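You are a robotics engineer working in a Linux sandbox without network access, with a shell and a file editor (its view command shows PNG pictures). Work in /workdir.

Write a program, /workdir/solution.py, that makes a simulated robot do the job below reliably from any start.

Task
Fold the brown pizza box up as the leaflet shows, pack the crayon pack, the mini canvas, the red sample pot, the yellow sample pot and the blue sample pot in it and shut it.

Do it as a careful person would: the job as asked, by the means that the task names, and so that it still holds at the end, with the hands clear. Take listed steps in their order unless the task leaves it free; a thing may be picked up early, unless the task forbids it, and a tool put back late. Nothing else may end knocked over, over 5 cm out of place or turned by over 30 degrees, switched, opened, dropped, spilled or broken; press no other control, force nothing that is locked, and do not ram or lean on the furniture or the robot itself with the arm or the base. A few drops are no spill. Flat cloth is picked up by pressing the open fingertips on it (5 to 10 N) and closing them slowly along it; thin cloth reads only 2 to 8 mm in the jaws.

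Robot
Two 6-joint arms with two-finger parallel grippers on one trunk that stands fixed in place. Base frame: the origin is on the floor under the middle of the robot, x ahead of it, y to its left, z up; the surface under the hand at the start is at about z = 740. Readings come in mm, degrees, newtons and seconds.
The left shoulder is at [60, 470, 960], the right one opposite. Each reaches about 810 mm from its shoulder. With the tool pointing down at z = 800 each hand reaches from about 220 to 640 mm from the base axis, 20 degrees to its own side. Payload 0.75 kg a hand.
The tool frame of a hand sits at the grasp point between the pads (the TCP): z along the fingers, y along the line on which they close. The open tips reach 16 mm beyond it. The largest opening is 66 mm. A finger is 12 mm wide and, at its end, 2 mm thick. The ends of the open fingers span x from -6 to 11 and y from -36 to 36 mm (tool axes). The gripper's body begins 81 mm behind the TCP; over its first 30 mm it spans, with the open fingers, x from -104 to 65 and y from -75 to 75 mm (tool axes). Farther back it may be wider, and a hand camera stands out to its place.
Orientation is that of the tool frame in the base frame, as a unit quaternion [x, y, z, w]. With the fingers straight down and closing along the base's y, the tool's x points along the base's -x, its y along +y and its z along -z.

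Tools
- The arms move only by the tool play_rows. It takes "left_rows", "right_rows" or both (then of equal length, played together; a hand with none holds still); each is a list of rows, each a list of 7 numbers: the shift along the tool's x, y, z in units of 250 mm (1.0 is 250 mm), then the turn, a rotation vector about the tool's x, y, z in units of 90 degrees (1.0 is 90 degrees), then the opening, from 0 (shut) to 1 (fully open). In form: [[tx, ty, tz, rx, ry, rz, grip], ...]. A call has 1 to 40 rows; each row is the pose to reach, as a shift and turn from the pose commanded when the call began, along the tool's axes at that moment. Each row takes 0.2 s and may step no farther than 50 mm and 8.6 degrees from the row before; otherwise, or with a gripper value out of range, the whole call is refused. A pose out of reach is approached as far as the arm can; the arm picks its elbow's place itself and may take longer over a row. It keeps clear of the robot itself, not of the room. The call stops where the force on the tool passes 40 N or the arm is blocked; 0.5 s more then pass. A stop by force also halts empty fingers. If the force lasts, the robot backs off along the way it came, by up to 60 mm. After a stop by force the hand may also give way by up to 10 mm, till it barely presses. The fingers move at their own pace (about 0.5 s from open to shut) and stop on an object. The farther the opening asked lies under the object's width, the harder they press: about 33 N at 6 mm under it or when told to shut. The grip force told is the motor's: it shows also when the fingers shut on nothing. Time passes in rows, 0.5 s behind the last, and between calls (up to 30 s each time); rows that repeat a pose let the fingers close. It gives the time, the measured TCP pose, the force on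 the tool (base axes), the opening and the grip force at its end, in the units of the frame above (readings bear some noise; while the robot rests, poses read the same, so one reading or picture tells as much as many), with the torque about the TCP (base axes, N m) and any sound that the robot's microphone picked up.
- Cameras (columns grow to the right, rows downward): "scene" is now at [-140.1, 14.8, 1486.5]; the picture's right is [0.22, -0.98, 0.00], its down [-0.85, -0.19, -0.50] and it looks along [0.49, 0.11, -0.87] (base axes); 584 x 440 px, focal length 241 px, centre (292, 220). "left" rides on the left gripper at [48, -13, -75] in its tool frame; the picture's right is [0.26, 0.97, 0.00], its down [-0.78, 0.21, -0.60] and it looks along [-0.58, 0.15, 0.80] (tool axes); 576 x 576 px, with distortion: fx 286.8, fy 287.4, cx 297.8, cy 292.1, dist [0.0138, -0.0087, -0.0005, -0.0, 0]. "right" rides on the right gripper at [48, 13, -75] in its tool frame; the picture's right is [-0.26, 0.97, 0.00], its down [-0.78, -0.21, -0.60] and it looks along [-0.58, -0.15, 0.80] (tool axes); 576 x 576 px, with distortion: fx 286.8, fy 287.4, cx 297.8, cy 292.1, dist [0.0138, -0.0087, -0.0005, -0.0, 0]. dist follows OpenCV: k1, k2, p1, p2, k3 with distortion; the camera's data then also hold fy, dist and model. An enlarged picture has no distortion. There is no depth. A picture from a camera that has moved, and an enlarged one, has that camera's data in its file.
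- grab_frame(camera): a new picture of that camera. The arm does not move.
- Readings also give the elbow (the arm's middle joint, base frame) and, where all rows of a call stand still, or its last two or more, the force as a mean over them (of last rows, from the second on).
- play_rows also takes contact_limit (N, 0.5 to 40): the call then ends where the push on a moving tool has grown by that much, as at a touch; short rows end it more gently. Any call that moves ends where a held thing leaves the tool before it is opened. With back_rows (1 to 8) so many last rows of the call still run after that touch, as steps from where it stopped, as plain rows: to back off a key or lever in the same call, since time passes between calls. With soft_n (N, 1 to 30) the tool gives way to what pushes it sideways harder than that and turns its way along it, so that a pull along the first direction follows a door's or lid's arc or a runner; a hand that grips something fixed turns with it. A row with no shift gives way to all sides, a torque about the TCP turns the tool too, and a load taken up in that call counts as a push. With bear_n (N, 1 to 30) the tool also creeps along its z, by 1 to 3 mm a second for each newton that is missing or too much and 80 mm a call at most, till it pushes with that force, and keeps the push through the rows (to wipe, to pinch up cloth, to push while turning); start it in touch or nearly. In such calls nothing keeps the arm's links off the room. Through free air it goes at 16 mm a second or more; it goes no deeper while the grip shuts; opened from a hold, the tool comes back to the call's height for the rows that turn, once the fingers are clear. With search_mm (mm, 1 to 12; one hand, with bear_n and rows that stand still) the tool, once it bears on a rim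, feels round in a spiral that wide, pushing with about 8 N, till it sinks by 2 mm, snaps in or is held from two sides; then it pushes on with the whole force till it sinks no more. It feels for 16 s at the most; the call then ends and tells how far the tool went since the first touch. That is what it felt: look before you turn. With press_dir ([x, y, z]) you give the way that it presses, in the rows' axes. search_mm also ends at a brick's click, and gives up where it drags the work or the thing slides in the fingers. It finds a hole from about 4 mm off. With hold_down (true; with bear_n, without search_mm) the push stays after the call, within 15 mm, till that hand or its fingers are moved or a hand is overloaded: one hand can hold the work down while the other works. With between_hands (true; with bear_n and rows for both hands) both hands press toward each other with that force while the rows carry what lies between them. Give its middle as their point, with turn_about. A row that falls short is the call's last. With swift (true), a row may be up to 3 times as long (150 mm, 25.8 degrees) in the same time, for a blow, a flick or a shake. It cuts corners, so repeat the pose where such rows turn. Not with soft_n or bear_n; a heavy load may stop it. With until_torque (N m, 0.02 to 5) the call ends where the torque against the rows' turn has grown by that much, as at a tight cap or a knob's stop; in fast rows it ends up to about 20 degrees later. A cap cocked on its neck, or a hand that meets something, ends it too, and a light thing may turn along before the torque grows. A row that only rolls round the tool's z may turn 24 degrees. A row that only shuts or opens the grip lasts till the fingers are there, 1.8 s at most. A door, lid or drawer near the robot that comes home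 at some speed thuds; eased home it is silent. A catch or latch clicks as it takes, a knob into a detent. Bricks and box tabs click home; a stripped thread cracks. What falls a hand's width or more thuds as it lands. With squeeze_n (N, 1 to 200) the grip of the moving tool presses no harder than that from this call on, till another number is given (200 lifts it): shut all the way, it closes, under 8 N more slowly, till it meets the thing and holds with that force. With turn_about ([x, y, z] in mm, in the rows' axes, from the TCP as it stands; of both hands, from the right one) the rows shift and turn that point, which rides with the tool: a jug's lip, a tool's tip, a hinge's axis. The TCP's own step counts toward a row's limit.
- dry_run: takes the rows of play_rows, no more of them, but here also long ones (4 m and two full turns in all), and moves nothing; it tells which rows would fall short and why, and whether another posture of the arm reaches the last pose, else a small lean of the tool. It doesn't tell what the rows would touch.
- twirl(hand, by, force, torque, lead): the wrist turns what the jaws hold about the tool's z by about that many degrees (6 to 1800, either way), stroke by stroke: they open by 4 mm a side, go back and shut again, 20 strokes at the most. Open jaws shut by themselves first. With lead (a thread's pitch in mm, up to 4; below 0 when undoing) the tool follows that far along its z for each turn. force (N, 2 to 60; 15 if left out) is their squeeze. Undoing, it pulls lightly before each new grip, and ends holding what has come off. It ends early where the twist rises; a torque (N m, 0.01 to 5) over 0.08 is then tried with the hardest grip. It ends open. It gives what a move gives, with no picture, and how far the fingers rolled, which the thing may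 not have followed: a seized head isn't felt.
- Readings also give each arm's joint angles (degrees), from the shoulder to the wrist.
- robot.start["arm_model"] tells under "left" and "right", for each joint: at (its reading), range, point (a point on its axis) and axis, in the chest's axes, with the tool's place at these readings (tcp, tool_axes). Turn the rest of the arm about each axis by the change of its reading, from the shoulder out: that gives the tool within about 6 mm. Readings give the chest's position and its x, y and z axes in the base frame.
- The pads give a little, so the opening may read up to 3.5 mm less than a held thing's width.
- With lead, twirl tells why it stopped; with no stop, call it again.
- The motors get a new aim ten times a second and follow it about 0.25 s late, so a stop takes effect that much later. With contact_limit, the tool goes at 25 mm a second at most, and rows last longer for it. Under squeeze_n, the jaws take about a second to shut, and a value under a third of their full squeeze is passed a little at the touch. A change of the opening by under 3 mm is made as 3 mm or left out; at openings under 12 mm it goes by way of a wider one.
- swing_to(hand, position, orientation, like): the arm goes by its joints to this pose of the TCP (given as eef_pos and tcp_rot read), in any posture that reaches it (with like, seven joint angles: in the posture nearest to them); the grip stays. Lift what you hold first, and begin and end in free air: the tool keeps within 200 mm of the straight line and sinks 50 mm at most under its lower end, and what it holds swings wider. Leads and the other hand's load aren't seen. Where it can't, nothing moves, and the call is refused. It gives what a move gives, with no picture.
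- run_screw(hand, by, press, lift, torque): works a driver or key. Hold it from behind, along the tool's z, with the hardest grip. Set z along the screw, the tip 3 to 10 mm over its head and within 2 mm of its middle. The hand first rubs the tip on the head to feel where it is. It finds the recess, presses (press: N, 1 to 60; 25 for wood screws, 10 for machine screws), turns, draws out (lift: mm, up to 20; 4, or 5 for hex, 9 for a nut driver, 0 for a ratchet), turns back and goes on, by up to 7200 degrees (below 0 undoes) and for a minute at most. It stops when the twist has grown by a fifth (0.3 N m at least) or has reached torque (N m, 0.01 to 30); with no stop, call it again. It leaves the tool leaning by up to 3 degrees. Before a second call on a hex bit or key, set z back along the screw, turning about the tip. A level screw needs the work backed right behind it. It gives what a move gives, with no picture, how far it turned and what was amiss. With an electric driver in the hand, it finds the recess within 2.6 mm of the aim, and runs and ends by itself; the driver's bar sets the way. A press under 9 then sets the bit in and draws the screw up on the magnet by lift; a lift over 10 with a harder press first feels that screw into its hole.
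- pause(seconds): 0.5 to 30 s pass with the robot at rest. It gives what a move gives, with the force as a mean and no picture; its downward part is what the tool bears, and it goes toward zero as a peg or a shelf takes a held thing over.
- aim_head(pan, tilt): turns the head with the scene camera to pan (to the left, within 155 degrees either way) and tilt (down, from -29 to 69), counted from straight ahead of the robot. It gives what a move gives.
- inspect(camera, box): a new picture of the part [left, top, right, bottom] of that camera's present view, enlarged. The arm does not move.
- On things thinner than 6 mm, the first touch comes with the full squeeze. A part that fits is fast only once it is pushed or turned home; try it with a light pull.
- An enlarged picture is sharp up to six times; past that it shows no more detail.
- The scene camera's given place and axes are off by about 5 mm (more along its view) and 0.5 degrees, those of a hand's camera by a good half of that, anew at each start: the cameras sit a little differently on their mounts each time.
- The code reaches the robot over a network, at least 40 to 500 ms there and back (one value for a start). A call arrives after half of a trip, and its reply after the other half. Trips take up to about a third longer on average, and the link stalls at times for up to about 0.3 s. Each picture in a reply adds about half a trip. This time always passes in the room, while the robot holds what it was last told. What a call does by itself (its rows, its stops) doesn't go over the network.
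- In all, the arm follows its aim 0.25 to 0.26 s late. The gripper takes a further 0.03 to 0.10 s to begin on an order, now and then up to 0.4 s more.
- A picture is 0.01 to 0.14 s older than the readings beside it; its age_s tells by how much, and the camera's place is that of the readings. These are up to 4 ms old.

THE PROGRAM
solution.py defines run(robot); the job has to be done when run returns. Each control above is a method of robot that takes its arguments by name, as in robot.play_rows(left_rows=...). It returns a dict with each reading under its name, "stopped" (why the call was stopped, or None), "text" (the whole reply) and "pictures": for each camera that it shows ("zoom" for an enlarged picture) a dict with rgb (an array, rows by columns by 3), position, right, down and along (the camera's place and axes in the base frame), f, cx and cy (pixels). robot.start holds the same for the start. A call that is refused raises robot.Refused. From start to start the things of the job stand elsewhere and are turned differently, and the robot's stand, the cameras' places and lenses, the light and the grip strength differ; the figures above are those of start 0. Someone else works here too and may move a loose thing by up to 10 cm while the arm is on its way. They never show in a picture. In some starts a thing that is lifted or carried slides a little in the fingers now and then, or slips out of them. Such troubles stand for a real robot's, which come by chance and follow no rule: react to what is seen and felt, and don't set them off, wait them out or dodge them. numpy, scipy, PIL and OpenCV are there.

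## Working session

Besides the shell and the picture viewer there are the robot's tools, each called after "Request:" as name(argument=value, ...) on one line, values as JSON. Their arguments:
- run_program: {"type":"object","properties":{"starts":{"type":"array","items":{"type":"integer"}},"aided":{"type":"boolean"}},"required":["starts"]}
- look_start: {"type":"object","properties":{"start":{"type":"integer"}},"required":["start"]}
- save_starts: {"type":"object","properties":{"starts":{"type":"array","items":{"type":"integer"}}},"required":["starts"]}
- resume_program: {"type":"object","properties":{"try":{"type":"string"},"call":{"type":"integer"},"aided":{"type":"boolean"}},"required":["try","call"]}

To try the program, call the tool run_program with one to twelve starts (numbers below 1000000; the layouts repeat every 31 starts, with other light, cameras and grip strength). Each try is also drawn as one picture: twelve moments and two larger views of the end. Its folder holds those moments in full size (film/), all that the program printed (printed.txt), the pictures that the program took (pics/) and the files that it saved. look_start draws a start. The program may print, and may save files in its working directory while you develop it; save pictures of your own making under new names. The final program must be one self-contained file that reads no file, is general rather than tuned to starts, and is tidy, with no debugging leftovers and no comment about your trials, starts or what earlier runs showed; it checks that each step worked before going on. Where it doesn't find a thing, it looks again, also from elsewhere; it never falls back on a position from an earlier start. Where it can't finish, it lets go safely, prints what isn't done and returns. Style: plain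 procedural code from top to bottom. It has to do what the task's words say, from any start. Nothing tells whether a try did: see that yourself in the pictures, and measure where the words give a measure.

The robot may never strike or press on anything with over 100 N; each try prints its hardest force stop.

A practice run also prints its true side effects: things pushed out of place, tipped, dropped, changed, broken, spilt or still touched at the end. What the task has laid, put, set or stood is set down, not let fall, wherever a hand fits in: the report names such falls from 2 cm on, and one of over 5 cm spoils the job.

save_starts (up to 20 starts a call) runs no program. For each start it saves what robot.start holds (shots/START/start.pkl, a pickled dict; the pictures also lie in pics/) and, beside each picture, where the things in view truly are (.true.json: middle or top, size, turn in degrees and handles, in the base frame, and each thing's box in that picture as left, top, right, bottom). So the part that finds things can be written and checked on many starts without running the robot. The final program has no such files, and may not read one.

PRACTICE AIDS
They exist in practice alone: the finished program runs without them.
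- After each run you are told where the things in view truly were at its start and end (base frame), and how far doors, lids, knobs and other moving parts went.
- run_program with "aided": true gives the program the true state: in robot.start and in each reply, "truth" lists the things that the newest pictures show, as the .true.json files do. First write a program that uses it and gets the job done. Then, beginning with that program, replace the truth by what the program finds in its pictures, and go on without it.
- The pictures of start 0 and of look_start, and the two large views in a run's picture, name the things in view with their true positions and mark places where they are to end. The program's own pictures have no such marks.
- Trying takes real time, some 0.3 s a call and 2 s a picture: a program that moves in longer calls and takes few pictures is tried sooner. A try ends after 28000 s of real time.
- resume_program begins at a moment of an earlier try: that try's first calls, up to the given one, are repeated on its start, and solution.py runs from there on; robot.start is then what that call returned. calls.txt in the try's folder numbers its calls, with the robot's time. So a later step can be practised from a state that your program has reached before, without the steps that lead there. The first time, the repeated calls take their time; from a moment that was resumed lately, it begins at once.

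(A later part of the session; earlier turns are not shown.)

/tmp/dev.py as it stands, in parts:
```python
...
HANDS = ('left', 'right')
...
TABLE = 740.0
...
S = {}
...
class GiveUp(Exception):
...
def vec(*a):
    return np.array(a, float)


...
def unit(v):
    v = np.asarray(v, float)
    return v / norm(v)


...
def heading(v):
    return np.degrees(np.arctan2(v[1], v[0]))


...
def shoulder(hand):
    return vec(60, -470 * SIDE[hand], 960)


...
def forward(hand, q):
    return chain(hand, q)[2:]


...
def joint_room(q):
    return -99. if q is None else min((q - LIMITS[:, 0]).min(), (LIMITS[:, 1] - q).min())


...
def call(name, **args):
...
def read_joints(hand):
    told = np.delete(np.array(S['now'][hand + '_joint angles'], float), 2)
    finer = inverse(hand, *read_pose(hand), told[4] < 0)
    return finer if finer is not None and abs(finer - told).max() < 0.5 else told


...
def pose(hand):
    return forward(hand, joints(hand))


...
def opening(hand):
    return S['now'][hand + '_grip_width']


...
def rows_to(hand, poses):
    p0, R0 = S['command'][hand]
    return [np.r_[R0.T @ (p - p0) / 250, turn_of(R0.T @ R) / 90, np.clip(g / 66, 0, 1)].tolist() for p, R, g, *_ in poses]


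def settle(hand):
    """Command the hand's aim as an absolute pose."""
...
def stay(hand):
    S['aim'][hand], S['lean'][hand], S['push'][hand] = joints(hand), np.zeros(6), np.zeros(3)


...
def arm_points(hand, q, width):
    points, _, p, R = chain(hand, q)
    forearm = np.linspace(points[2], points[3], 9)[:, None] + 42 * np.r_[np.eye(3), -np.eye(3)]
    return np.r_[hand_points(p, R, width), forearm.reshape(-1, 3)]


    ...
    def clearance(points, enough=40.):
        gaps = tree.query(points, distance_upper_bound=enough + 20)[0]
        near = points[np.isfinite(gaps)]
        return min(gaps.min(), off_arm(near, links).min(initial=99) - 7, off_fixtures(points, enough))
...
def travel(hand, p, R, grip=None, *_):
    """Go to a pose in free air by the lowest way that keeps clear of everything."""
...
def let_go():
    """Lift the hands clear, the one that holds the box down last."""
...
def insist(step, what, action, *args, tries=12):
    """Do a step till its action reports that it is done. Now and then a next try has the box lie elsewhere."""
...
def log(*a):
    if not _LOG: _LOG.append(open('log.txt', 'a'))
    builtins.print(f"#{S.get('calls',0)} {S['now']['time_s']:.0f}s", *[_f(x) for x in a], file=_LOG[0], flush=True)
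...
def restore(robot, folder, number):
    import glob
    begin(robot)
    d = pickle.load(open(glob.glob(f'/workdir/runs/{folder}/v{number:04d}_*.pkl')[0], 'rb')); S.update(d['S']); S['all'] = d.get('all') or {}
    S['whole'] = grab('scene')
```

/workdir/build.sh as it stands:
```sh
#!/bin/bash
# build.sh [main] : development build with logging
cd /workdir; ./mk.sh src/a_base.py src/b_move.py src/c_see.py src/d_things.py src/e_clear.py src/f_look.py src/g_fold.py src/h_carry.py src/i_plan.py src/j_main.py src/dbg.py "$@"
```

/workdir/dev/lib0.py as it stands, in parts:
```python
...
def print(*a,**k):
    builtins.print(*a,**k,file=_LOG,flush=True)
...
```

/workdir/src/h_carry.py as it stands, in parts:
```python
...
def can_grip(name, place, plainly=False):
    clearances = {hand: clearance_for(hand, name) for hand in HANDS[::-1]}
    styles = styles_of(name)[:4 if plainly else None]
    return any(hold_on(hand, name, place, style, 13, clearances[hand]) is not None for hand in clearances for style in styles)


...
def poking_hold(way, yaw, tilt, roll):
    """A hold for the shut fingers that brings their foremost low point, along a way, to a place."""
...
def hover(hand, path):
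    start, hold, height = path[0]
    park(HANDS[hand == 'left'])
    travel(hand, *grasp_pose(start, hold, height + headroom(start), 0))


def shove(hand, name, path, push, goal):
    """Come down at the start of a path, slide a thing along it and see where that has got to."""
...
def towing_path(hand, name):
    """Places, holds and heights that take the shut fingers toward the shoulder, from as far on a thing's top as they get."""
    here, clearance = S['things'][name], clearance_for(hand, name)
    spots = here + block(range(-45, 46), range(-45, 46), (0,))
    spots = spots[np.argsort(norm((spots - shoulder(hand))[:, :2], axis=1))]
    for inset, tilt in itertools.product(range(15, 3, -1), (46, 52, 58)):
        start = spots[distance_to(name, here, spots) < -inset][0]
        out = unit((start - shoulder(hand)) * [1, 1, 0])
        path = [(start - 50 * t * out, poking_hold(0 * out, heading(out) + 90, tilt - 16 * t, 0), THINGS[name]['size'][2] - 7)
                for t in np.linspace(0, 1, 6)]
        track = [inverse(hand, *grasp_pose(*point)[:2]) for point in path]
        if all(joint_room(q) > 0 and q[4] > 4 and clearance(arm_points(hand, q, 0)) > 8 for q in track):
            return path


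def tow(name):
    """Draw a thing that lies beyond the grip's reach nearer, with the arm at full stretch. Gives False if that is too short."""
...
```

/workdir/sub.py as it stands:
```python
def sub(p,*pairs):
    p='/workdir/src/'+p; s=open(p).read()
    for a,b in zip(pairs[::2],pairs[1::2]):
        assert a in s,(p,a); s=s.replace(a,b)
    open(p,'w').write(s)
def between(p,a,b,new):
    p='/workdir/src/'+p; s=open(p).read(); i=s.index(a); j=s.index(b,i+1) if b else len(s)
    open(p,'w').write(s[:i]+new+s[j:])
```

Request:
run_program(starts=[247], aided=true)

```text
start 247: the program ran to its end; ended at 1348 s after 610 calls; force stops 0; side effects: none; picture: runs/128_start247/film.png
truly, at the start (base frame, mm): brown pizza box middle [385.0, 145.0, 741.0], turned 29.0 degrees; crayon pack middle [385.0, -145.0, 748.0], turned 25.0 degrees; brown pizza box inside top [384.0, 146.0, 742.0], turned 29.0 degrees; mini canvas middle [258.0, -162.0, 748.0], turned -46.0 degrees; red sample pot middle [496.0, -133.0, 749.0], turned 71.0 degrees; yellow sample pot middle [570.0, -135.0, 749.0], turned 129.0 degrees; blue sample pot middle [687.0, -158.0, 749.0], turned -102.0 degrees; brown pizza box left side middle [282.0, 87.0, 741.0], turned to 0.0 degrees (shut 90.0, open 0.0); brown pizza box left front ear middle [342.0, -19.0, 741.0], turned to -0.0 degrees (shut 90.0, open 0.0); brown pizza box back wall middle [326.0, 250.0, 741.0], turned to -0.0 degrees (shut 90.0, open 0.0); brown pizza box left back ear middle [224.0, 192.0, 741.0], turned to 0.0 degrees (shut 90.0, open 0.0); brown pizza box front wall middle [444.0, 39.0, 741.0], turned to -0.0 degrees (shut 90.0, open 0.0); brown pizza box inner wall middle [471.0, -10.0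, 741.0], turned to -0.0 degrees (shut 90.0, open 0.0); brown pizza box wall top middle [457.0, 14.0, 741.0], turned to -0.0 degrees (shut 90.0, open 0.0); brown pizza box right side middle [487.0, 202.0, 741.0], turned to 0.0 degrees (shut 90.0, open 0.0); brown pizza box right back ear middle [428.0, 306.0, 741.0], turned to 0.0 degrees (shut 90.0, open 0.0)
truly, at the end (base frame, mm): brown pizza box middle [389.0, -53.0, 741.0], turned -5.0 degrees; crayon pack middle [364.0, -81.0, 750.0], turned 85.0 degrees; brown pizza box inside top [389.0, -52.0, 742.0], turned -5.0 degrees; yellow sample pot middle [445.0, -50.0, 751.0], turned 99.0 degrees; blue sample pot middle [424.0, -5.0, 751.0], turned -117.0 degrees; brown pizza box wall top middle [381.0, -145.0, 793.0], turned to 89.9 degrees (shut 90.0, open 0.0); brown pizza box front wall middle [381.0, -148.0, 767.0], turned to 89.5 degrees (shut 90.0, open 0.0); brown pizza box inner wall middle [381.0, -143.0, 767.0], turned to 89.3 degrees (shut 90.0, open 0.0); brown pizza box lid flap middle [382.0, -140.0, 765.0], turned to 88.1 degrees (shut 90.0, open 0.0)
truly, parts that move: brown pizza box left side turns from 90 (shut) to 0 (open) degrees: 0 at the start, 0 to 149.4 on the way, 89.2 at the end; brown pizza box left front ear turns from 90 (shut) to 0 (open) degrees: -0 at the start, -27.7 to 154.9 on the way, 89.6 at the end; brown pizza box back wall turns from 90 (shut) to 0 (open) degrees: -0 at the start, -0.2 to 90.5 on the way, 89.8 at the end; brown pizza box left back ear turns from 90 (shut) to 0 (open) degrees: 0 at the start, -27.7 to 155.1 on the way, 89.6 at the end; brown pizza box front wall turns from 90 (shut) to 0 (open) degrees: -0 at the start, -0 to 91 on the way, 89.5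 at the end; brown pizza box inner wall turns from 90 (shut) to 0 (open) degrees: -0 at the start, -0 to 106.4 on the way, 89.3 at the end; brown pizza box wall top turns from 90 (shut) to 0 (open) degrees: -0 at the start, -0 to 102.1 on the way, 89.9 at the end; brown pizza box right side turns from 90 (shut) to 0 (open) degrees: 0 at the start, 0 to 149.6 on the way, 89.2 at the end
The box is folded, packed and shut.
```

```bash
cd /workdir && grep -n "blue" runs/128_start247/log.txt | tail -22 | cut -c1-200; awk '/STEP pack/{n++} n>=5' runs/128_start247/log.txt | cut -c1-230 | head -70
```

```text
255:#416 928s spot scene blue sample pot 0.94 [688.0 -151.6] 0.0
269:#435 966s spot scene blue sample pot 0.93 [688.0 -151.6] 0.0
283:#457 1007s spot scene blue sample pot 0.94 [688.0 -151.6] 0.0
295:#485 1084s spot scene blue sample pot 0.94 [688.6 -151.6] 0.0
304:#487 1084s spot scene blue sample pot 0.94 [688.0 -151.6] 0.0
314:#503 1121s spot scene blue sample pot 0.87 [689.4 -152.2] 0.0
322:#505 1121s spot scene blue sample pot 0.87 [689.4 -152.2] 0.0
331:#524 1166s spot scene blue sample pot 0.0 [689.4 -152.2] 0.0
332:#524 1166s spot scene blue sample pot 0.56 [808.8 -113.9] 0.0
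340:#526 1166s spot scene blue sample pot 0.0 [689.4 -152.2] 0.0
341:#526 1166s spot scene blue sample pot 0.57 [808.8 -112.8] 0.0
348:#541 1199s spot scene blue sample pot 0.0 [689.4 -152.2] 0.0
349:#541 1199s spot scene blue sample pot 0.58 [809.4 -47.3] 0.0
355:#543 1199s spot scene blue sample pot 0.0 [689.4 -152.2] 0.0
356:#543 1199s spot scene blue sample pot 0.58 [809.4 -47.3] 0.0
363:#560 1228s spot scene blue sample pot 0.0 [689.4 -152.2] 0.0
364:#560 1228s spot scene blue sample pot 0.58 [810.8 -253.7] 0.0
368:#562 1228s spot scene blue sample pot 0.0 [689.4 -152.2] 0.0
369:#562 1228s spot scene blue sample pot 0.58 [810.3 -192.2] 0.0
370:#565 1236s spot right blue sample pot 0.95 [688.0 -152.2] 0.0
371:#568 1242s take blue sample pot right height 1.84 width 33.0 tilt 42.0 off 0.0 to [424.0 -0.1 85.9]
373:#576 1257s spot right blue sample pot 0.9 [424.9 1.9] 0.0
#560 1228s STEP pack
#561 1228s   see [390.5 -47.8 -4.1] share 0.98  [0.5 3.2 0.9] {}
#562 1228s spot scene blue sample pot 0.0 [689.4 -152.2] 0.0
#562 1228s spot scene blue sample pot 0.58 [810.3 -192.2] 0.0
#565 1236s spot right blue sample pot 0.95 [688.0 -152.2] 0.0
#568 1242s take blue sample pot right height 1.84 width 33.0 tilt 42.0 off 0.0 to [424.0 -0.1 85.9]
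#572 1253s   put r err [-0.5 1.6 1.2] tipz 12.4 F [2.1 2.8 0.9] g 33.0
#576 1257s spot right blue sample pot 0.9 [424.9 1.9] 0.0
#576 1257s plan pack [390.5 -47.8 -4.1] least 38
#576 1257s STEP pack
#577 1257s   see [390.5 -47.7 -4.1] share 0.98  [0.5 3.3 0.9] {}
#577 1257s plan lid [390.5 -47.7 -4.1] least 80
#577 1257s STEP lid
#579 1261s   see [390.5 -47.7 -4.1] share 0.99  [0.5 3.3 0.9] {back=(24.1 25.5) lid=(0.0 -1.8)}
#590 1296s   see [390.2 -47.1 -4.3] share 0.87  [0.2 2.9 0.7] {lid=(65.7 64.6) flap=(59.7 59.4)}
#594 1312s   see [389.9 -50.2 -4.4] share 0.94  [0.9 1.8 0.6] {lid=(67.9 66.1)}
#595 1315s   tuck r err [-0.0 -1.1 2.0] tipz 106.4 F [-1.1 -1.2 -0.1] g 52.5
#596 1318s   tuck r err [-0.4 -0.6 1.8] tipz 100.3 F [-0.5 -1.7 -1.3] g 40.8
#597 1320s   tuck r err [-0.6 -0.1 1.1] tipz 85.8 F [0.6 -1.9 -0.8] g 41.1
#598 1321s   tuck r err [-0.5 1.0 0.3] tipz 74.3 F [2.2 -1.4 -0.1] g 41.1
#599 1323s   tuck r err [-0.5 -0.5 -2.0] tipz 64.3 F [0.2 -1.2 -1.4] g 38.5
#600 1326s   tuck r err [-2.1 -0.6 -1.0] tipz 66.2 F [0.0 0.7 -1.5] g 55.4
#601 1328s   tuck r err [-1.1 -1.0 -1.6] tipz 60.2 F [0.1 0.3 -1.0] g 60.3
#602 1329s   tuck r err [-1.9 -0.8 -0.7] tipz 51.1 F [-0.2 -0.8 0.8] g 63.4
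#607 1336s   see [389.2 -51.6 -4.4] share 0.95  [0.2 1.4 0.6] {lid=(93.8 92.1)}
#611 1348s   see [389.5 -51.6 -4.4] share 0.93  [0.5 1.4 0.6] {lid=(94.2 92.1)}
#611 1348s DONE
```

```bash
cd /workdir && cat > /tmp/t_tow.py <<'E'


def run(robot):
    restore(robot, '128_start247', 562)
    S['things'].pop('blue sample pot')
    for h in HANDS:
        stay(h); S['grip'][h] = min(66., opening(h)); settle(h)
    S['box'].update(x=389., y=-47., yaw=0.)
    for n, p in {'crayon pack': (367, -79, 90), 'mini canvas': (354, -10, 89), 'red sample pot': (441, -90, 0), 'yellow sample pot': (445, -40, 0)}.items():
        S['things'][n] = vec(*p)
    let_go()
    try:
        insist('pack', 'not all things are packed', pack_one, tries=6)
    except GiveUp as e:
        print(e)
E
./build.sh /tmp/t_tow.py
```

```text
(no output)
```

Request:
resume_program(try="123_start247", call=540, aided=true)

```text
start 247: the program ran to its end; ended at 1312 s after 50 calls; force stops 0; side effects: none; picture: runs/129_start247/film.png
truly, at the start (base frame, mm): brown pizza box middle [385.0, 145.0, 741.0], turned 29.0 degrees; crayon pack middle [385.0, -145.0, 748.0], turned 25.0 degrees; brown pizza box inside top [384.0, 146.0, 742.0], turned 29.0 degrees; mini canvas middle [258.0, -162.0, 748.0], turned -46.0 degrees; red sample pot middle [496.0, -133.0, 749.0], turned 71.0 degrees; yellow sample pot middle [570.0, -135.0, 749.0], turned 129.0 degrees; blue sample pot middle [687.0, -158.0, 749.0], turned -102.0 degrees; brown pizza box left side middle [282.0, 87.0, 741.0], turned to 0.0 degrees (shut 90.0, open 0.0); brown pizza box left front ear middle [342.0, -19.0, 741.0], turned to -0.0 degrees (shut 90.0, open 0.0); brown pizza box back wall middle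 [326.0, 250.0, 741.0], turned to -0.0 degrees (shut 90.0, open 0.0); brown pizza box left back ear middle [224.0, 192.0, 741.0], turned to 0.0 degrees (shut 90.0, open 0.0); brown pizza box front wall middle [444.0, 39.0, 741.0], turned to -0.0 degrees (shut 90.0, open 0.0); brown pizza box inner wall middle [471.0, -10.0, 741.0], turned to -0.0 degrees (shut 90.0, open 0.0); brown pizza box wall top middle [457.0, 14.0, 741.0], turned to -0.0 degrees (shut 90.0, open 0.0); brown pizza box right side middle [487.0, 202.0, 741.0], turned to 0.0 degrees (shut 90.0, open 0.0); brown pizza box right back ear middle [428.0, 306.0, 741.0], turned to 0.0 degrees (shut 90.0, open 0.0)
truly, at the end (base frame, mm): brown pizza box middle [371.0, -51.0, 741.0], turned -1.0 degrees; crayon pack middle [348.0, -82.0, 750.0], turned 89.0 degrees; brown pizza box inside top [371.0, -50.0, 742.0], turned -1.0 degrees; mini canvas middle [336.0, -13.0, 750.0], turned 88.0 degrees; red sample pot middle [422.0, -95.0, 751.0], turned 25.0 degrees; yellow sample pot middle [427.0, -46.0, 751.0], turned 98.0 degrees; blue sample pot middle [749.0, -136.0, 749.0], turned -88.0 degrees; brown pizza box wall top middle [369.0, -144.0, 793.0], turned to 90.2 degrees (shut 90.0, open 0.0); brown pizza box inner wall middle [369.0, -141.0, 767.0], turned to 89.0 degrees (shut 90.0, open 0.0); brown pizza box front wall middle [369.0, -146.0, 767.0], turned to 89.5 degrees (shut 90.0, open 0.0); brown pizza box right side middle [462.0, -53.0, 767.0], turned to 89.5 degrees (shut 90.0, open 0.0); brown pizza box left side middle [280.0, -49.0, 767.0], turned to 89.7 degrees (shut 90.0, open 0.0); brown pizza box right back ear middle [436.0, 40.0, 767.0], turned to 89.4 degrees (shut 90.0,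 open 0.0); brown pizza box left back ear middle [309.0, 43.0, 767.0], turned to 88.9 degrees (shut 90.0, open 0.0); brown pizza box back wall middle [373.0, 67.0, 752.0], turned to 25.6 degrees (shut 90.0, open 0.0); brown pizza box right lid wing middle [461.0, 167.0, 821.0], turned to 95.2 degrees (shut 90.0, open 0.0)
truly, parts that move: brown pizza box left side turns from 90 (shut) to 0 (open) degrees: 0 at the start, 0 to 89.7 on the way, 89.7 at the end; brown pizza box left front ear turns from 90 (shut) to 0 (open) degrees: -0 at the start, -0 to -0 on the way, -0 at the end; brown pizza box back wall turns from 90 (shut) to 0 (open) degrees: -0 at the start, -0 to 26.5 on the way, 25.6 at the end; brown pizza box left back ear turns from 90 (shut) to 0 (open) degrees: 0 at the start, 0 to 89 on the way, 88.9 at the end; brown pizza box front wall turns from 90 (shut) to 0 (open) degrees: -0 at the start, -0 to 89.8 on the way, 89.5 at the end; brown pizza box inner wall turns from 90 (shut) to 0 (open) degrees: -0 at the start, -0 to 89.4 on the way, 89 at the end; brown pizza box wall top turns from 90 (shut) to 0 (open) degrees: -0 at the start, -0 to 91.2 on the way, 90.2 at the end; brown pizza box right side turns from 90 (shut) to 0 (open) degrees: 0 at the start, 0 to 89.5 on the way, 89.5 at the end
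not all things are packed (the blue sample pot cannot be taken)
```

```bash
cd /workdir; cut -c1-230 runs/129_start247/log.txt | head -70; cat runs/129_start247/trace.txt | head -40
```

```text
#567 1173s spot scene blue sample pot 0.65 [716.0 -130.2] 0.0
#568 1173s spot scene blue sample pot 0.46 [560.9 291.8] 0.0
#569 1173s spot scene blue sample pot 0.94 [745.4 -132.8] 0.0
#570 1173s spot scene blue sample pot 0.95 [745.4 -132.8] 0.0
#570 1173s plan pack [389.0 -47.0 0.0] least 41
#570 1173s STEP pack
#571 1173s   see [388.6 -47.2 0.5] share 0.97  [0.6 2.8 0.5] {}
#572 1173s spot scene blue sample pot 0.95 [745.4 -132.8] 0.0
#574 1191s spot right blue sample pot 0.94 [746.3 -132.8] 0.0
#574 1191s push blue sample pot right [746.3 -132.8 0.0] [701.5 -154.9 0.0] [-1.8 -0.9 -5.0] [735.3 -136.8 0.0] [0.8 0.4 -0.5] [0.6 0.3 -0.7]
#576 1195s   on it r err [-1.5 -0.4 -1.9] tipz 26.4 F [-6.2 -2.4 3.9] g 0.0
#576 1195s [26.3 69.8 44.7 0.2 8.0 -0.2] [25.4 69.6 45.0 1.0 9.1 -1.2]
#581 1206s spot scene blue sample pot 0.64 [720.4 -129.2] 0.0
#581 1206s spot scene blue sample pot 0.95 [749.5 -128.9] 0.0
#582 1206s spot scene blue sample pot 0.95 [749.5 -128.9] 0.0
#582 1206s plan pack [388.6 -47.2 0.5] least 42
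#582 1206s STEP pack
#583 1206s   see [388.6 -47.3 0.5] share 0.98  [0.6 2.7 0.5] {}
#584 1206s spot scene blue sample pot 0.95 [749.5 -128.9] 0.0
#584 1206s HITCH pack the blue sample pot cannot be taken
#585 1206s   see [388.6 -47.2 0.5] share 0.98  [0.6 2.8 0.5] {}
#586 1206s spot scene blue sample pot 0.95 [749.5 -128.9] 0.0
#586 1206s plan pack [388.6 -47.2 0.5] least 42
#586 1206s STEP pack
#587 1206s   see [388.6 -47.2 0.5] share 0.98  [0.6 2.8 0.5] {}
#588 1206s spot scene blue sample pot 0.95 [749.5 -128.9] 0.0
#588 1206s HITCH pack the blue sample pot cannot be taken
#589 1206s   see [388.6 -47.2 0.5] share 0.98  [0.6 2.8 0.5] {}
#590 1206s spot scene blue sample pot 0.95 [749.5 -128.9] 0.0
#590 1206s plan pack [388.6 -47.2 0.5] least 42
#590 1206s STEP pack
#591 1206s   see [388.6 -47.2 0.5] share 0.98  [0.6 2.8 0.5] {}
#592 1206s spot scene blue sample pot 0.95 [749.5 -128.9] 0.0
#592 1206s HITCH pack the blue sample pot cannot be taken
#593 1206s   see [388.6 -47.2 0.5] share 0.98  [0.6 2.8 0.5] {}
#594 1206s spot scene blue sample pot 0.95 [749.5 -128.9] 0.0
#594 1206s plan pack [388.6 -47.2 0.5] (pack [370.0 -45.0 0.0] 49) least 49
#596 1278s   see [388.6 -47.1 0.5] share 0.98  [0.6 2.9 0.5] {}
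#600 1283s   see [388.7 -46.5 0.6] share 0.98  [0.7 3.5 0.6] {}
#602 1286s   see [372.1 -46.9 -0.6] share 0.98  [1.1 3.1 0.4] {}
#604 1290s   see [371.8 -48.0 -0.7] share 0.99  [0.8 3.0 0.3] {}
#604 1290s pulled [370.0 -45.0 0.0] [371.8 -48.0 -0.7]
#605 1290s spot scene blue sample pot 0.95 [749.5 -128.9] 0.0
#605 1290s plan pack [371.8 -48.0 -0.7] (pack [370.0 -50.0 0.0] 54) least 54
#605 1290s STEP pack
#606 1290s   see [371.7 -48.0 -0.6] share 0.98  [0.7 3.0 0.4] {}
#607 1290s spot scene blue sample pot 0.95 [749.5 -128.9] 0.0
#608 1293s HITCH pack the blue sample pot cannot be taken
#609 1293s   see [371.7 -48.0 -0.7] share 0.98  [0.7 3.0 0.3] {}
#610 1293s spot scene blue sample pot 0.95 [749.5 -128.9] 0.0
#610 1293s plan pack [371.7 -48.0 -0.7] least 51
#610 1293s STEP pack
#611 1293s   see [371.7 -48.0 -0.7] share 0.98  [0.7 3.0 0.3] {}
#612 1293s spot scene blue sample pot 0.95 [749.5 -128.9] 0.0
#612 1293s HITCH pack the blue sample pot cannot be taken
#563 grab restore {x=388.0 y=-50.0 yaw=0.0}
#566 play lift_off {}
       r tip [300.8 -102.2 142.3] err [0.3 0.5 4.2] F [-0.6 -0.3 -0.6] g 0.0
#573 play travel {}
       r tip [351.7 -89.0 74.7] err [0.4 1.1 4.2] F [4.7 1.9 -0.4] g 0.0
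#575 play shove {}
       r tip [351.8 -88.8 42.2] err [0.6 1.3 3.7] F [-1.1 -0.2 -0.6] g 0.0
#576 play shove {}
       r tip [349.6 -90.5 26.4] err [-1.6 -0.4 -2.1] F [-6.2 -2.3 3.9] g 0.0
#577 play shove {}
       r tip [298.9 -115.6 5.5] err [-7.0 -3.7 -18.2] F [1.2 0.3 -0.8] g 0.0
#578 play shove {}
       r tip [305.9 -112.5 66.4] err [-0.0 -0.6 0.7] F [3.5 1.7 -1.4] g 0.0
#579 play lift_off {}
       r tip [306.1 -113.5 140.4] err [0.2 -1.0 2.3] F [4.6 2.3 0.8] g 0.0
#580 play travel {}
       r tip [-103.2 -401.9 236.3] err [-1.1 0.0 2.3] F [1.0 0.1 1.8] g 66.0
#595 play travel {}
       r tip [2.9 -92.0 89.5] err [-0.1 0.2 -0.5] F [0.0 0.9 -0.1] g 29.9
#597 play grip_front {}
       r tip [3.4 -91.9 30.5] err [0.4 0.3 0.5] F [-0.3 -0.7 -0.5] g 29.9
#598 play grip_front {}
       r tip [3.5 -91.7 30.7] err [0.5 0.5 0.7] F [-0.4 -0.2 -0.6] g 5.5
#599 play grip_front {}
       r tip [3.6 -91.8 30.6] err [0.6 0.4 0.6] F [4.5 2.7 11.4] g 5.5
#601 play pull {x=371.0 yaw=-1.0}
       r tip [-15.4 -92.6 30.6] err [1.4 -1.5 0.6] F [1.1 0.2 1.0] g 5.5
#603 play lift_off {y=-51.0}
       r tip [4.6 -92.2 111.0] err [1.5 0.1 0.4] F [3.5 3.3 0.1] g 17.4
#608 play lift_off {}
       r tip [5.3 -91.2 135.9] err [0.3 -0.1 1.9] F [-1.9 -2.2 -1.4] g 29.4
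```

```bash
cd /workdir && cat > /tmp/t_lim.py <<'E'


def run(robot):
    restore(robot, '128_start247', 562)
    S['things'].pop('blue sample pot')
    for h in HANDS:
        stay(h); S['grip'][h] = min(66., opening(h)); settle(h)
    let_go()
    h = 'right'
    q = vec(18, 64, 45, 0, 10, 0)
    travel(h, *forward(h, q), 0)
    for q1, q2 in ((66, 42), (68, 40), (69.5, 40), (69.5, 44), (70.5, 44), (72, 42), (69.8, 46), (69.8, 47)):
        qc = vec(18, q1, q2, 0, 10, 0)
        p, R = forward(h, qc)
        r = call('play_rows', right_rows=rows_to(h, [(p, R, 0)] * 3))
        S['command'][h] = p, R
        tipp = pose(h)[0] + pose(h)[1] @ vec(10, 0, 16)
        print(qc, read_joints(h), r['right_joint angles'], 'tip', norm((tipp - shoulder(h))[:2]).round(1), (tipp[2] - TABLE).round(1), r['right_ft_force'], r['stopped'], [l for l in r['text'].split('\n') if 'reach' in l])
E
./build.sh /tmp/t_lim.py
```

```text
(no output)
```

Request:
resume_program(try="123_start247", call=540)

```text
start 247: the program ran to its end; ended at 1185 s after 13 calls; force stops 0; side effects: none; picture: runs/130_start247/film.png
truly, at the start (base frame, mm): brown pizza box middle [385.0, 145.0, 741.0], turned 29.0 degrees; crayon pack middle [385.0, -145.0, 748.0], turned 25.0 degrees; brown pizza box inside top [384.0, 146.0, 742.0], turned 29.0 degrees; mini canvas middle [258.0, -162.0, 748.0], turned -46.0 degrees; red sample pot middle [496.0, -133.0, 749.0], turned 71.0 degrees; yellow sample pot middle [570.0, -135.0, 749.0], turned 129.0 degrees; blue sample pot middle [687.0, -158.0, 749.0], turned -102.0 degrees; brown pizza box left side middle [282.0, 87.0, 741.0], turned to 0.0 degrees (shut 90.0, open 0.0); brown pizza box left front ear middle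 [342.0, -19.0, 741.0], turned to -0.0 degrees (shut 90.0, open 0.0); brown pizza box back wall middle [326.0, 250.0, 741.0], turned to -0.0 degrees (shut 90.0, open 0.0); brown pizza box left back ear middle [224.0, 192.0, 741.0], turned to 0.0 degrees (shut 90.0, open 0.0); brown pizza box front wall middle [444.0, 39.0, 741.0], turned to -0.0 degrees (shut 90.0, open 0.0); brown pizza box inner wall middle [471.0, -10.0, 741.0], turned to -0.0 degrees (shut 90.0, open 0.0); brown pizza box wall top middle [457.0, 14.0, 741.0], turned to -0.0 degrees (shut 90.0, open 0.0); brown pizza box right side middle [487.0, 202.0, 741.0], turned to 0.0 degrees (shut 90.0, open 0.0); brown pizza box right back ear middle [428.0, 306.0, 741.0], turned to 0.0 degrees (shut 90.0, open 0.0)
truly, at the end (base frame, mm): brown pizza box middle [388.0, -50.0, 741.0], turned 0.0 degrees; crayon pack middle [366.0, -82.0, 750.0], turned 90.0 degrees; brown pizza box inside top [388.0, -49.0, 742.0], turned 0.0 degrees; mini canvas middle [353.0, -13.0, 750.0], turned 89.0 degrees; red sample pot middle [440.0, -93.0, 751.0], turned 26.0 degrees; yellow sample pot middle [444.0, -43.0, 751.0], turned 99.0 degrees; blue sample pot middle [745.0, -139.0, 749.0], turned -94.0 degrees; brown pizza box right side middle [479.0, -50.0, 767.0], turned to 89.5 degrees (shut 90.0, open 0.0); brown pizza box lid flap middle [388.0, 259.0, 862.0], turned to 59.5 degrees (shut 90.0, open 0.0); brown pizza box inner wall middle [388.0, -140.0, 767.0], turned to 88.6 degrees (shut 90.0, open 0.0); brown pizza box wall top middle [388.0, -143.0, 793.0], turned to 90.6 degrees (shut 90.0, open 0.0); brown pizza box left lid wing middle [300.0, 169.0, 823.0], turned to 89.8 degrees (shut 90.0, open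 0.0); brown pizza box lid middle [388.0, 174.0, 802.0], turned to -1.7 degrees (shut 90.0, open 0.0); box leaflet middle [694.0, 182.0, 873.0], turned -90.0 degrees
truly, parts that move: brown pizza box left side turns from 90 (shut) to 0 (open) degrees: 0 at the start, 0 to 89.7 on the way, 89.7 at the end; brown pizza box left front ear turns from 90 (shut) to 0 (open) degrees: -0 at the start, -0 to -0 on the way, -0 at the end; brown pizza box back wall turns from 90 (shut) to 0 (open) degrees: -0 at the start, -0 to 26.5 on the way, 26.5 at the end; brown pizza box left back ear turns from 90 (shut) to 0 (open) degrees: 0 at the start, 0 to 0 on the way, 0 at the end; brown pizza box front wall turns from 90 (shut) to 0 (open) degrees: -0 at the start, -0 to -0 on the way, -0 at the end; brown pizza box inner wall turns from 90 (shut) to 0 (open) degrees: -0 at the start, -0 to 88.6 on the way, 88.6 at the end; brown pizza box wall top turns from 90 (shut) to 0 (open) degrees: -0 at the start, -0 to 90.6 on the way, 90.6 at the end; brown pizza box right side turns from 90 (shut) to 0 (open) degrees: 0 at the start, 0 to 89.5 on the way, 89.5 at the end
[18. 66. 42.  0. 10.  0.] [17.8 65.9 44.   0.3  9.8 -0.5] [17.8, 65.9, 0.0, 44.0, 0.3, 9.8, -0.5] tip 765.8 73.2 [-8.6, -3.0, 2.3] None []
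[18. 68. 40.  0. 10.  0.] [17.8 68.  41.9 -0.1  9.8 -0.1] [17.8, 68.0, 0.0, 41.9, -0.1, 9.8, -0.1] tip 768.1 62.2 [-7.7, -2.3, 1.8] None []
[18.  69.5 40.   0.  10.   0. ] [17.9 69.9 40.7 -0.8 10.5  0.8] [17.9, 70.1, 0.0, 40.5, -1.3, 10.4, 1.2] tip 765.7 44.3 [-8.6, -3.2, 1.3] None []
[18.  69.5 44.   0.  10.   0. ] [17.9 69.7 45.3 -1.2  9.4  1.1] [17.9, 69.9, 0.0, 44.9, -1.1, 9.6, 1.1] tip 750.0 14.6 [-0.4, -0.6, 0.6] None []
[18.  70.5 44.   0.  10.   0. ] [17.9 70.2 45.7  1.5  9.5 -1.9] [17.9, 70.4, 0.0, 45.3, 1.5, 9.6, -1.9] tip 746.2 4.9 [1.3, 0.6, 1.3] None []
[18. 72. 42.  0. 10.  0.] [17.9 70.1 45.8  1.6  9.4 -1.9] [17.9, 70.4, 0.0, 45.3, 1.5, 9.6, -1.9] tip 746.0 4.5 [1.8, -0.2, 2.4] None ['right hand out of reach, approached as far as the arm can: row 1 (row 1: joint 2 at its end (1 is at the shoulder); short by 7.0 mm and 0.0 degrees)']
[18.  69.8 46.   0.  10.   0. ] [17.9 70.3 49.4  0.   9.4  0.1] [17.9, 70.3, 0.0, 49.4, 0.0, 9.4, 0.1] tip 727.9 -25.2 [4.7, 1.4, -3.1] None []
[18.  69.8 47.   0.  10.   0. ] [17.9 70.2 49.6 -1.5 10.   1.4] [17.9, 70.2, 0.0, 49.6, -1.5, 10.0, 1.4] tip 725.8 -27.1 [3.8, 1.1, -1.9] None []
```

```bash
cd /workdir && python3 - <<'E'
exec(open('/workdir/sub.py').read())
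sub('h_carry.py', "(46, 52, 58)", "(46, 53, 60)",
"        if all(joint_room(q) > 0 and q[4] > 4 and clearance(arm_points(hand, q, 0)) > 8 for q in track):",
"        if all(joint_room(q) > max(0, -S['offset'][hand][1]) and q[4] > 2 and clearance(arm_points(hand, q, 0)) > 8 for q in track):")
E
cat > /tmp/t_tow2.py <<'E'


def shove_out(name, dist):
    hand = 'right'
    here = S['things'][name]; out = unit((here - shoulder(hand)) * [1, 1, 0]); d0 = norm((here - shoulder(hand))[:2])
    start, end = here - 25 * out, here + (dist - d0 - 17) * out
    path = [(at, poking_hold(out, heading(out) + 90, t, 0), 0) for at, t in zip(np.linspace(start, end, 6), np.linspace(40, 50, 6))]
    hover(hand, path)
    shove(hand, name, path, 1 * out, here + (dist - d0) * out)
    log('NOW AT', norm((S['things'][name] - shoulder(hand))[:2]))


def run(robot):
    restore(robot, '128_start247', 562)
    name = 'blue sample pot'
    for dist in (735, 748, 756):
        shove_out(name, dist)
        for k in range(3):
            if can_grip(name, S['things'][name]): break
            r = tow(name)
            log('TOWED', r, norm((S['things'][name] - shoulder('right'))[:2]))
    try:
        insist('pack', 'not all things are packed', pack_one, tries=3)
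    except GiveUp as e:
        print(e)
E
./build.sh /tmp/t_tow2.py; sed -n '560,563p' runs/128_start247/calls.txt; ls runs/128_start247/v056*
```

```text
560 1229.6 s inspect
561 1230.0 s inspect
562 1233.0 s play_rows
563 1236.0 s play_rows
runs/128_start247/v0560_zoom.pkl
runs/128_start247/v0561_zoom.pkl
runs/128_start247/v0562_zoom.pkl
runs/128_start247/v0565_right.pkl
```

Request:
resume_program(try="128_start247", call=561, aided=true)

```text
start 247: the program ran to its end; ended at 1439 s after 91 calls; force stops 0; side effects: none; picture: runs/131_start247/film.png
truly, at the start (base frame, mm): brown pizza box middle [385.0, 145.0, 741.0], turned 29.0 degrees; crayon pack middle [385.0, -145.0, 748.0], turned 25.0 degrees; brown pizza box inside top [384.0, 146.0, 742.0], turned 29.0 degrees; mini canvas middle [258.0, -162.0, 748.0], turned -46.0 degrees; red sample pot middle [496.0, -133.0, 749.0], turned 71.0 degrees; yellow sample pot middle [570.0, -135.0, 749.0], turned 129.0 degrees; blue sample pot middle [687.0, -158.0, 749.0], turned -102.0 degrees; brown pizza box left side middle [282.0, 87.0, 741.0], turned to 0.0 degrees (shut 90.0, open 0.0); brown pizza box left front ear middle [342.0, -19.0, 741.0], turned to -0.0 degrees (shut 90.0, open 0.0); brown pizza box back wall middle [326.0, 250.0, 741.0], turned to -0.0 degrees (shut 90.0, open 0.0); brown pizza box left back ear middle [224.0, 192.0, 741.0], turned to 0.0 degrees (shut 90.0, open 0.0); brown pizza box front wall middle [444.0, 39.0, 741.0], turned to -0.0 degrees (shut 90.0, open 0.0); brown pizza box inner wall middle [471.0, -10.0, 741.0], turned to -0.0 degrees (shut 90.0, open 0.0); brown pizza box wall top middle [457.0, 14.0, 741.0], turned to -0.0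 degrees (shut 90.0, open 0.0); brown pizza box right side middle [487.0, 202.0, 741.0], turned to 0.0 degrees (shut 90.0, open 0.0); brown pizza box right back ear middle [428.0, 306.0, 741.0], turned to 0.0 degrees (shut 90.0, open 0.0)
truly, at the end (base frame, mm): brown pizza box middle [390.0, -51.0, 741.0], turned -5.0 degrees; crayon pack middle [365.0, -78.0, 750.0], turned 85.0 degrees; brown pizza box inside top [390.0, -50.0, 742.0], turned -5.0 degrees; mini canvas middle [359.0, -12.0, 750.0], turned 85.0 degrees; red sample pot middle [438.0, -97.0, 751.0], turned 11.0 degrees; yellow sample pot middle [446.0, -47.0, 751.0], turned 100.0 degrees; blue sample pot middle [748.0, -132.0, 749.0], turned -99.0 degrees; brown pizza box lid flap middle [415.0, 259.0, 858.0], turned to 59.8 degrees (shut 90.0, open 0.0); brown pizza box wall top middle [382.0, -143.0, 793.0], turned to 89.9 degrees (shut 90.0, open 0.0); brown pizza box left front ear middle [320.0, -138.0, 767.0], turned to 89.6 degrees (shut 90.0, open 0.0); brown pizza box front wall middle [382.0, -145.0, 767.0], turned to 89.5 degrees (shut 90.0, open 0.0); brown pizza box inner wall middle [382.0, -140.0, 767.0], turned to 89.3 degrees (shut 90.0, open 0.0); brown pizza box right front ear middle [444.0, -148.0, 767.0], turned to 89.6 degrees (shut 90.0, open 0.0); brown pizza box left lid wing middle [320.0, 176.0, 821.0], turned to 89.8 degrees (shut 90.0, open 0.0); brown pizza box lid middle [408.0, 173.0, 800.0], turned to -1.9 degrees (shut 90.0, open 0.0)
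truly, parts that move: brown pizza box left side turns from 90 (shut) to 0 (open) degrees: 0 at the start, 0 to 149.4 on the way, 89.2 at the end; brown pizza box left front ear turns from 90 (shut) to 0 (open) degrees: -0 at the start, -27.7 to 154.9 on the way, 89.6 at the end; brown pizza box back wall turns from 90 (shut) to 0 (open) degrees: -0 at the start, -0.2 to 25.6 on the way, 25.5 at the end; brown pizza box left back ear turns from 90 (shut) to 0 (open) degrees: 0 at the start, -27.7 to 155.1 on the way, 89.4 at the end; brown pizza box front wall turns from 90 (shut) to 0 (open) degrees: -0 at the start, -0 to 91 on the way, 89.5 at the end; brown pizza box inner wall turns from 90 (shut) to 0 (open) degrees: -0 at the start, -0 to 106.4 on the way, 89.3 at the end; brown pizza box wall top turns from 90 (shut) to 0 (open) degrees: -0 at the start, -0 to 102.1 on the way, 89.9 at the end; brown pizza box right side turns from 90 (shut) to 0 (open) degrees: 0 at the start, 0 to 149.6 on the way, 89.2 at the end
not all things are packed (the blue sample pot cannot be taken)
```

```bash
cd /workdir; cut -c1-230 runs/131_start247/log.txt | head -70; grep -A1 shove runs/131_start247/trace.txt | grep tip | head -40
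```

```text
#564 1235s push blue sample pot right [689.4 -152.2 0.0] [716.1 -138.7 0.0] [0.9 0.5 -0.0] [667.1 -163.4 0.0] [0.6 0.3 -0.8] [0.7 0.3 -0.6]
#566 1239s   on it r err [1.6 0.3 4.2] tipz 15.7 F [1.5 0.5 -0.4] g 0.0
#566 1239s [26.8 56.3 65.2 -0.3 18.2 0.7] [25.9 56.1 65.4 0.6 19.3 -0.3]
#571 1250s spot scene blue sample pot 0.95 [712.1 -138.1] 0.0
#571 1250s NOW AT 731.7
#573 1255s spot right blue sample pot 0.94 [713.2 -138.7] 0.0
#573 1255s push blue sample pot right [713.2 -138.7 0.0] [668.6 -161.3 0.0] [-1.8 -0.9 -5.0] [712.2 -139.7 0.0] [0.6 0.3 -0.7] [0.4 0.2 -0.9]
#575 1259s   on it r err [-0.6 -0.2 0.7] tipz 24.9 F [7.2 3.2 5.8] g 0.0
#575 1259s [26.9 67.2 43.6 0.1 23.0 0.1] [26.0 67.0 43.8 1.0 24.2 -0.9]
#580 1270s spot scene blue sample pot 0.94 [667.7 -161.3] 0.0
#580 1270s TOWED True 681.6
#581 1274s push blue sample pot right [667.7 -161.3 0.0] [726.9 -131.2 0.0] [0.9 0.5 -0.0] [645.4 -172.6 0.0] [0.6 0.3 -0.8] [0.7 0.3 -0.6]
#583 1278s   on it r err [1.4 0.0 2.7] tipz 14.2 F [-1.5 -0.8 -1.1] g 0.0
#583 1278s [26.9 52.1 74.2 -0.3 13.5 0.4] [26.0 52.0 74.4 0.6 14.6 -0.6]
#588 1290s spot scene blue sample pot 0.95 [724.3 -133.8] 0.0
#588 1290s NOW AT 744.5
#590 1295s spot right blue sample pot 0.94 [725.2 -134.4] 0.0
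#590 1295s push blue sample pot right [725.2 -134.4 0.0] [680.5 -156.9 0.0] [-1.8 -0.9 -5.0] [724.2 -135.4 0.0] [0.7 0.4 -0.6] [0.5 0.3 -0.8]
#592 1298s   on it r err [-1.0 -1.2 0.4] tipz 25.5 F [6.1 2.8 5.0] g 0.0
#592 1298s [26.8 68.1 45.8 -1.2 12.9 1.2] [25.9 67.9 46.0 -0.3 14.0 0.2]
#597 1310s spot scene blue sample pot 0.62 [696.5 -131.8] 0.0
#597 1310s spot scene blue sample pot 0.94 [725.4 -132.9] 0.0
#597 1310s TOWED True 745.9
#598 1314s   astray right [-1.2 0.6 12.4]
#600 1315s spot right blue sample pot 0.94 [726.8 -132.9] 0.0
#600 1315s push blue sample pot right [726.8 -132.9 0.0] [682.2 -155.4 0.0] [-1.8 -0.9 -5.0] [725.8 -133.9 0.0] [0.7 0.4 -0.6] [0.5 0.3 -0.8]
#602 1319s   on it r err [0.6 -1.1 0.5] tipz 25.5 F [3.8 2.4 4.9] g 0.0
#602 1319s [26.7 69.3 43.3 -0.4 14.3 0.4] [25.8 69.1 43.6 0.5 15.4 -0.7]
#607 1330s spot scene blue sample pot 0.63 [697.7 -130.9] 0.0
#607 1330s spot scene blue sample pot 0.95 [726.2 -131.4] 0.0
#607 1330s TOWED True 747.3
#609 1335s spot right blue sample pot 0.93 [728.2 -130.8] 0.0
#609 1335s push blue sample pot right [728.2 -130.8 0.0] [683.6 -153.4 0.0] [-1.8 -0.9 -5.0] [727.2 -131.8 0.0] [0.8 0.4 -0.5] [0.6 0.3 -0.7]
#611 1339s   on it r err [-0.7 -0.4 -5.7] tipz 26.4 F [5.3 2.5 2.6] g 0.0
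#611 1339s [26.9 68.3 49.4 -3.2 2.5 2.9] [26.0 68.2 49.7 -2.4 3.6 1.9]
#616 1350s spot scene blue sample pot 0.62 [702.2 -134.0] 0.0
#616 1350s spot scene blue sample pot 0.94 [731.0 -133.4] 0.0
#616 1350s TOWED True 750.7
#617 1355s push blue sample pot right [731.0 -133.4 0.0] [735.8 -131.1 0.0] [0.9 0.4 -0.0] [708.6 -144.7 0.0] [0.6 0.3 -0.8] [0.7 0.3 -0.6]
#619 1359s   on it r err [0.7 1.5 3.2] tipz 14.6 F [-0.2 0.8 -0.9] g 0.0
#619 1359s [26.6 68.0 41.0 0.6 30.7 -0.7] [25.7 67.8 41.3 1.4 31.9 -1.7]
#624 1369s spot scene blue sample pot 0.95 [734.4 -132.5] 0.0
#624 1369s NOW AT 754.1
#626 1374s spot right blue sample pot 0.94 [735.3 -132.5] 0.0
#626 1374s push blue sample pot right [735.3 -132.5 0.0] [690.5 -154.8 0.0] [-1.8 -0.9 -5.0] [734.3 -133.5 0.0] [0.8 0.4 -0.5] [0.6 0.3 -0.7]
#628 1378s   on it r err [-2.0 -1.4 -5.6] tipz 26.5 F [4.1 1.4 3.1] g 0.0
#628 1378s [26.5 69.4 47.1 0.7 3.7 -0.8] [25.6 69.2 47.4 1.6 4.8 -1.9]
#633 1389s spot scene blue sample pot 0.64 [712.6 -128.5] 0.0
#633 1389s spot scene blue sample pot 0.95 [741.6 -128.8] 0.0
#633 1389s TOWED True 762.3
#635 1394s spot right blue sample pot 0.94 [743.0 -128.8] 0.0
#635 1394s push blue sample pot right [743.0 -128.8 0.0] [698.3 -151.1 0.0] [-1.8 -0.9 -5.0] [735.0 -132.8 0.0] [0.8 0.4 -0.5] [0.6 0.3 -0.7]
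#637 1398s   on it r err [0.1 -2.0 -5.5] tipz 26.5 F [5.0 1.7 1.4] g 0.0
#637 1398s [26.4 70.2 45.5 0.5 4.7 -0.6] [25.5 70.0 45.7 1.3 5.8 -1.6]
#642 1410s spot scene blue sample pot 0.63 [719.8 -124.8] 0.0
#642 1410s spot scene blue sample pot 0.95 [748.9 -125.1] 0.0
#642 1410s TOWED True 770.4
#642 1410s TOWED False 770.4
#643 1410s spot scene blue sample pot 0.95 [748.9 -125.1] 0.0
#643 1410s plan pack [390.5 -47.8 -4.1] least 38
#643 1410s STEP pack
#644 1410s   see [390.4 -47.9 -4.1] share 0.98  [0.4 3.1 0.9] {}
#645 1410s spot scene blue sample pot 0.95 [748.9 -125.1] 0.0
#645 1410s HITCH pack the blue sample pot cannot be taken
#646 1410s   see [390.5 -47.9 -4.1] share 0.97  [0.5 3.1 0.9] {}
#647 1410s spot scene blue sample pot 0.95 [748.9 -125.1] 0.0
#647 1410s plan pack [390.5 -47.9 -4.1] least 38
#647 1410s STEP pack
#648 1410s   see [390.4 -47.8 -4.1] share 0.98  [0.4 3.2 0.9] {}
#649 1410s spot scene blue sample pot 0.95 [748.9 -125.1] 0.0
       r tip [282.0 -98.2 35.7] err [0.4 -1.2 2.3] F [-0.9 -0.4 0.1] g 0.0
       r tip [283.2 -96.6 15.7] err [1.7 0.5 4.3] F [1.5 0.6 -0.4] g 0.0
       r tip [314.6 -77.0 16.7] err [0.1 0.4 4.1] F [-1.2 -0.8 0.3] g 0.0
       r tip [312.9 -78.3 54.2] err [-1.6 -1.0 -0.5] F [-2.3 -1.9 -0.1] g 0.0
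       r tip [334.8 -66.7 40.4] err [2.5 -1.1 6.2] F [4.7 3.4 -0.8] g 0.0
       r tip [331.8 -65.8 24.9] err [-0.5 -0.2 0.7] F [7.0 3.7 5.8] g 0.0
       r tip [287.3 -93.6 23.5] err [-1.7 -1.9 1.5] F [-2.5 -0.8 1.9] g 0.0
       r tip [288.8 -91.8 64.1] err [-0.2 -0.2 0.1] F [-0.1 0.8 -0.7] g 0.0
       r tip [261.8 -107.5 34.6] err [1.2 0.2 1.2] F [2.6 1.3 -0.8] g 0.0
       r tip [262.0 -107.6 14.2] err [1.5 0.2 2.8] F [-1.4 -0.9 -1.1] g 0.0
       r tip [325.9 -68.5 18.2] err [1.2 0.6 5.6] F [4.7 2.8 0.1] g 0.0
       r tip [324.6 -70.1 54.3] err [-0.2 -1.0 -0.3] F [-2.6 -1.0 -1.7] g 0.0
       r tip [343.0 -59.8 39.1] err [-1.1 0.7 4.1] F [-2.3 -1.2 0.6] g 0.0
       r tip [343.3 -61.8 25.5] err [-0.8 -1.3 0.5] F [5.9 3.2 5.0] g 0.0
       r tip [294.3 -90.6 5.9] err [-6.6 -4.3 -17.1] F [0.1 -0.2 -0.2] g 0.0
       r tip [300.6 -86.8 69.6] err [-0.2 -0.5 4.6] F [2.0 0.8 -1.0] g 0.0
       r tip [346.1 -58.7 37.1] err [0.5 0.2 2.1] F [-2.8 -0.9 0.4] g 0.0
       r tip [346.3 -59.9 25.5] err [0.7 -1.1 0.5] F [3.6 2.7 4.9] g 0.0
       r tip [296.1 -88.6 5.7] err [-6.2 -3.9 -17.4] F [0.0 -0.5 -1.4] g 0.0
       r tip [303.4 -85.6 67.3] err [1.0 -0.8 2.3] F [2.4 1.6 -0.8] g 0.0
       r tip [345.9 -55.8 44.6] err [-1.0 0.8 2.5] F [-3.3 -1.0 0.0] g 0.0
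       r tip [346.2 -57.2 26.4] err [-0.6 -0.5 -5.7] F [5.1 2.9 2.6] g 0.0
       r tip [297.5 -85.9 6.7] err [-6.3 -3.4 -17.2] F [4.6 2.8 -1.3] g 0.0
       r tip [303.8 -83.2 67.4] err [-0.0 -0.7 1.4] F [1.4 -0.1 -0.3] g 0.0
       r tip [320.3 -73.6 34.3] err [-1.4 1.8 0.9] F [2.6 1.6 -1.0] g 0.0
       r tip [322.3 -73.7 14.6] err [0.6 1.6 3.2] F [-0.3 0.8 -0.9] g 0.0
       r tip [333.9 -68.2 15.1] err [0.3 0.1 2.5] F [-1.8 -1.1 -0.3] g 0.0
       r tip [332.1 -69.1 54.1] err [-1.4 -0.8 -0.6] F [-2.0 -1.3 -0.9] g 0.0
       r tip [355.0 -57.3 46.2] err [1.0 0.4 4.0] F [-5.6 -2.2 0.7] g 0.0
       r tip [352.1 -59.3 26.5] err [-2.0 -1.6 -5.6] F [4.0 1.7 3.1] g 0.0
       r tip [304.4 -87.6 5.9] err [-6.4 -4.2 -18.1] F [3.1 1.5 -0.3] g 0.0
       r tip [311.2 -84.0 68.4] err [0.4 -0.6 2.5] F [1.6 0.7 -1.1] g 0.0
       r tip [358.3 -57.8 44.5] err [3.6 -0.7 2.3] F [3.6 1.4 -1.2] g 0.0
       r tip [355.0 -59.1 26.5] err [0.2 -2.0 -5.6] F [4.9 2.1 1.4] g 0.0
       r tip [305.3 -87.5 6.0] err [-6.3 -4.8 -17.9] F [-0.9 -1.3 -0.6] g 0.0
       r tip [312.3 -83.5 68.5] err [0.7 -0.8 2.5] F [1.9 0.6 -0.8] g 0.0
```

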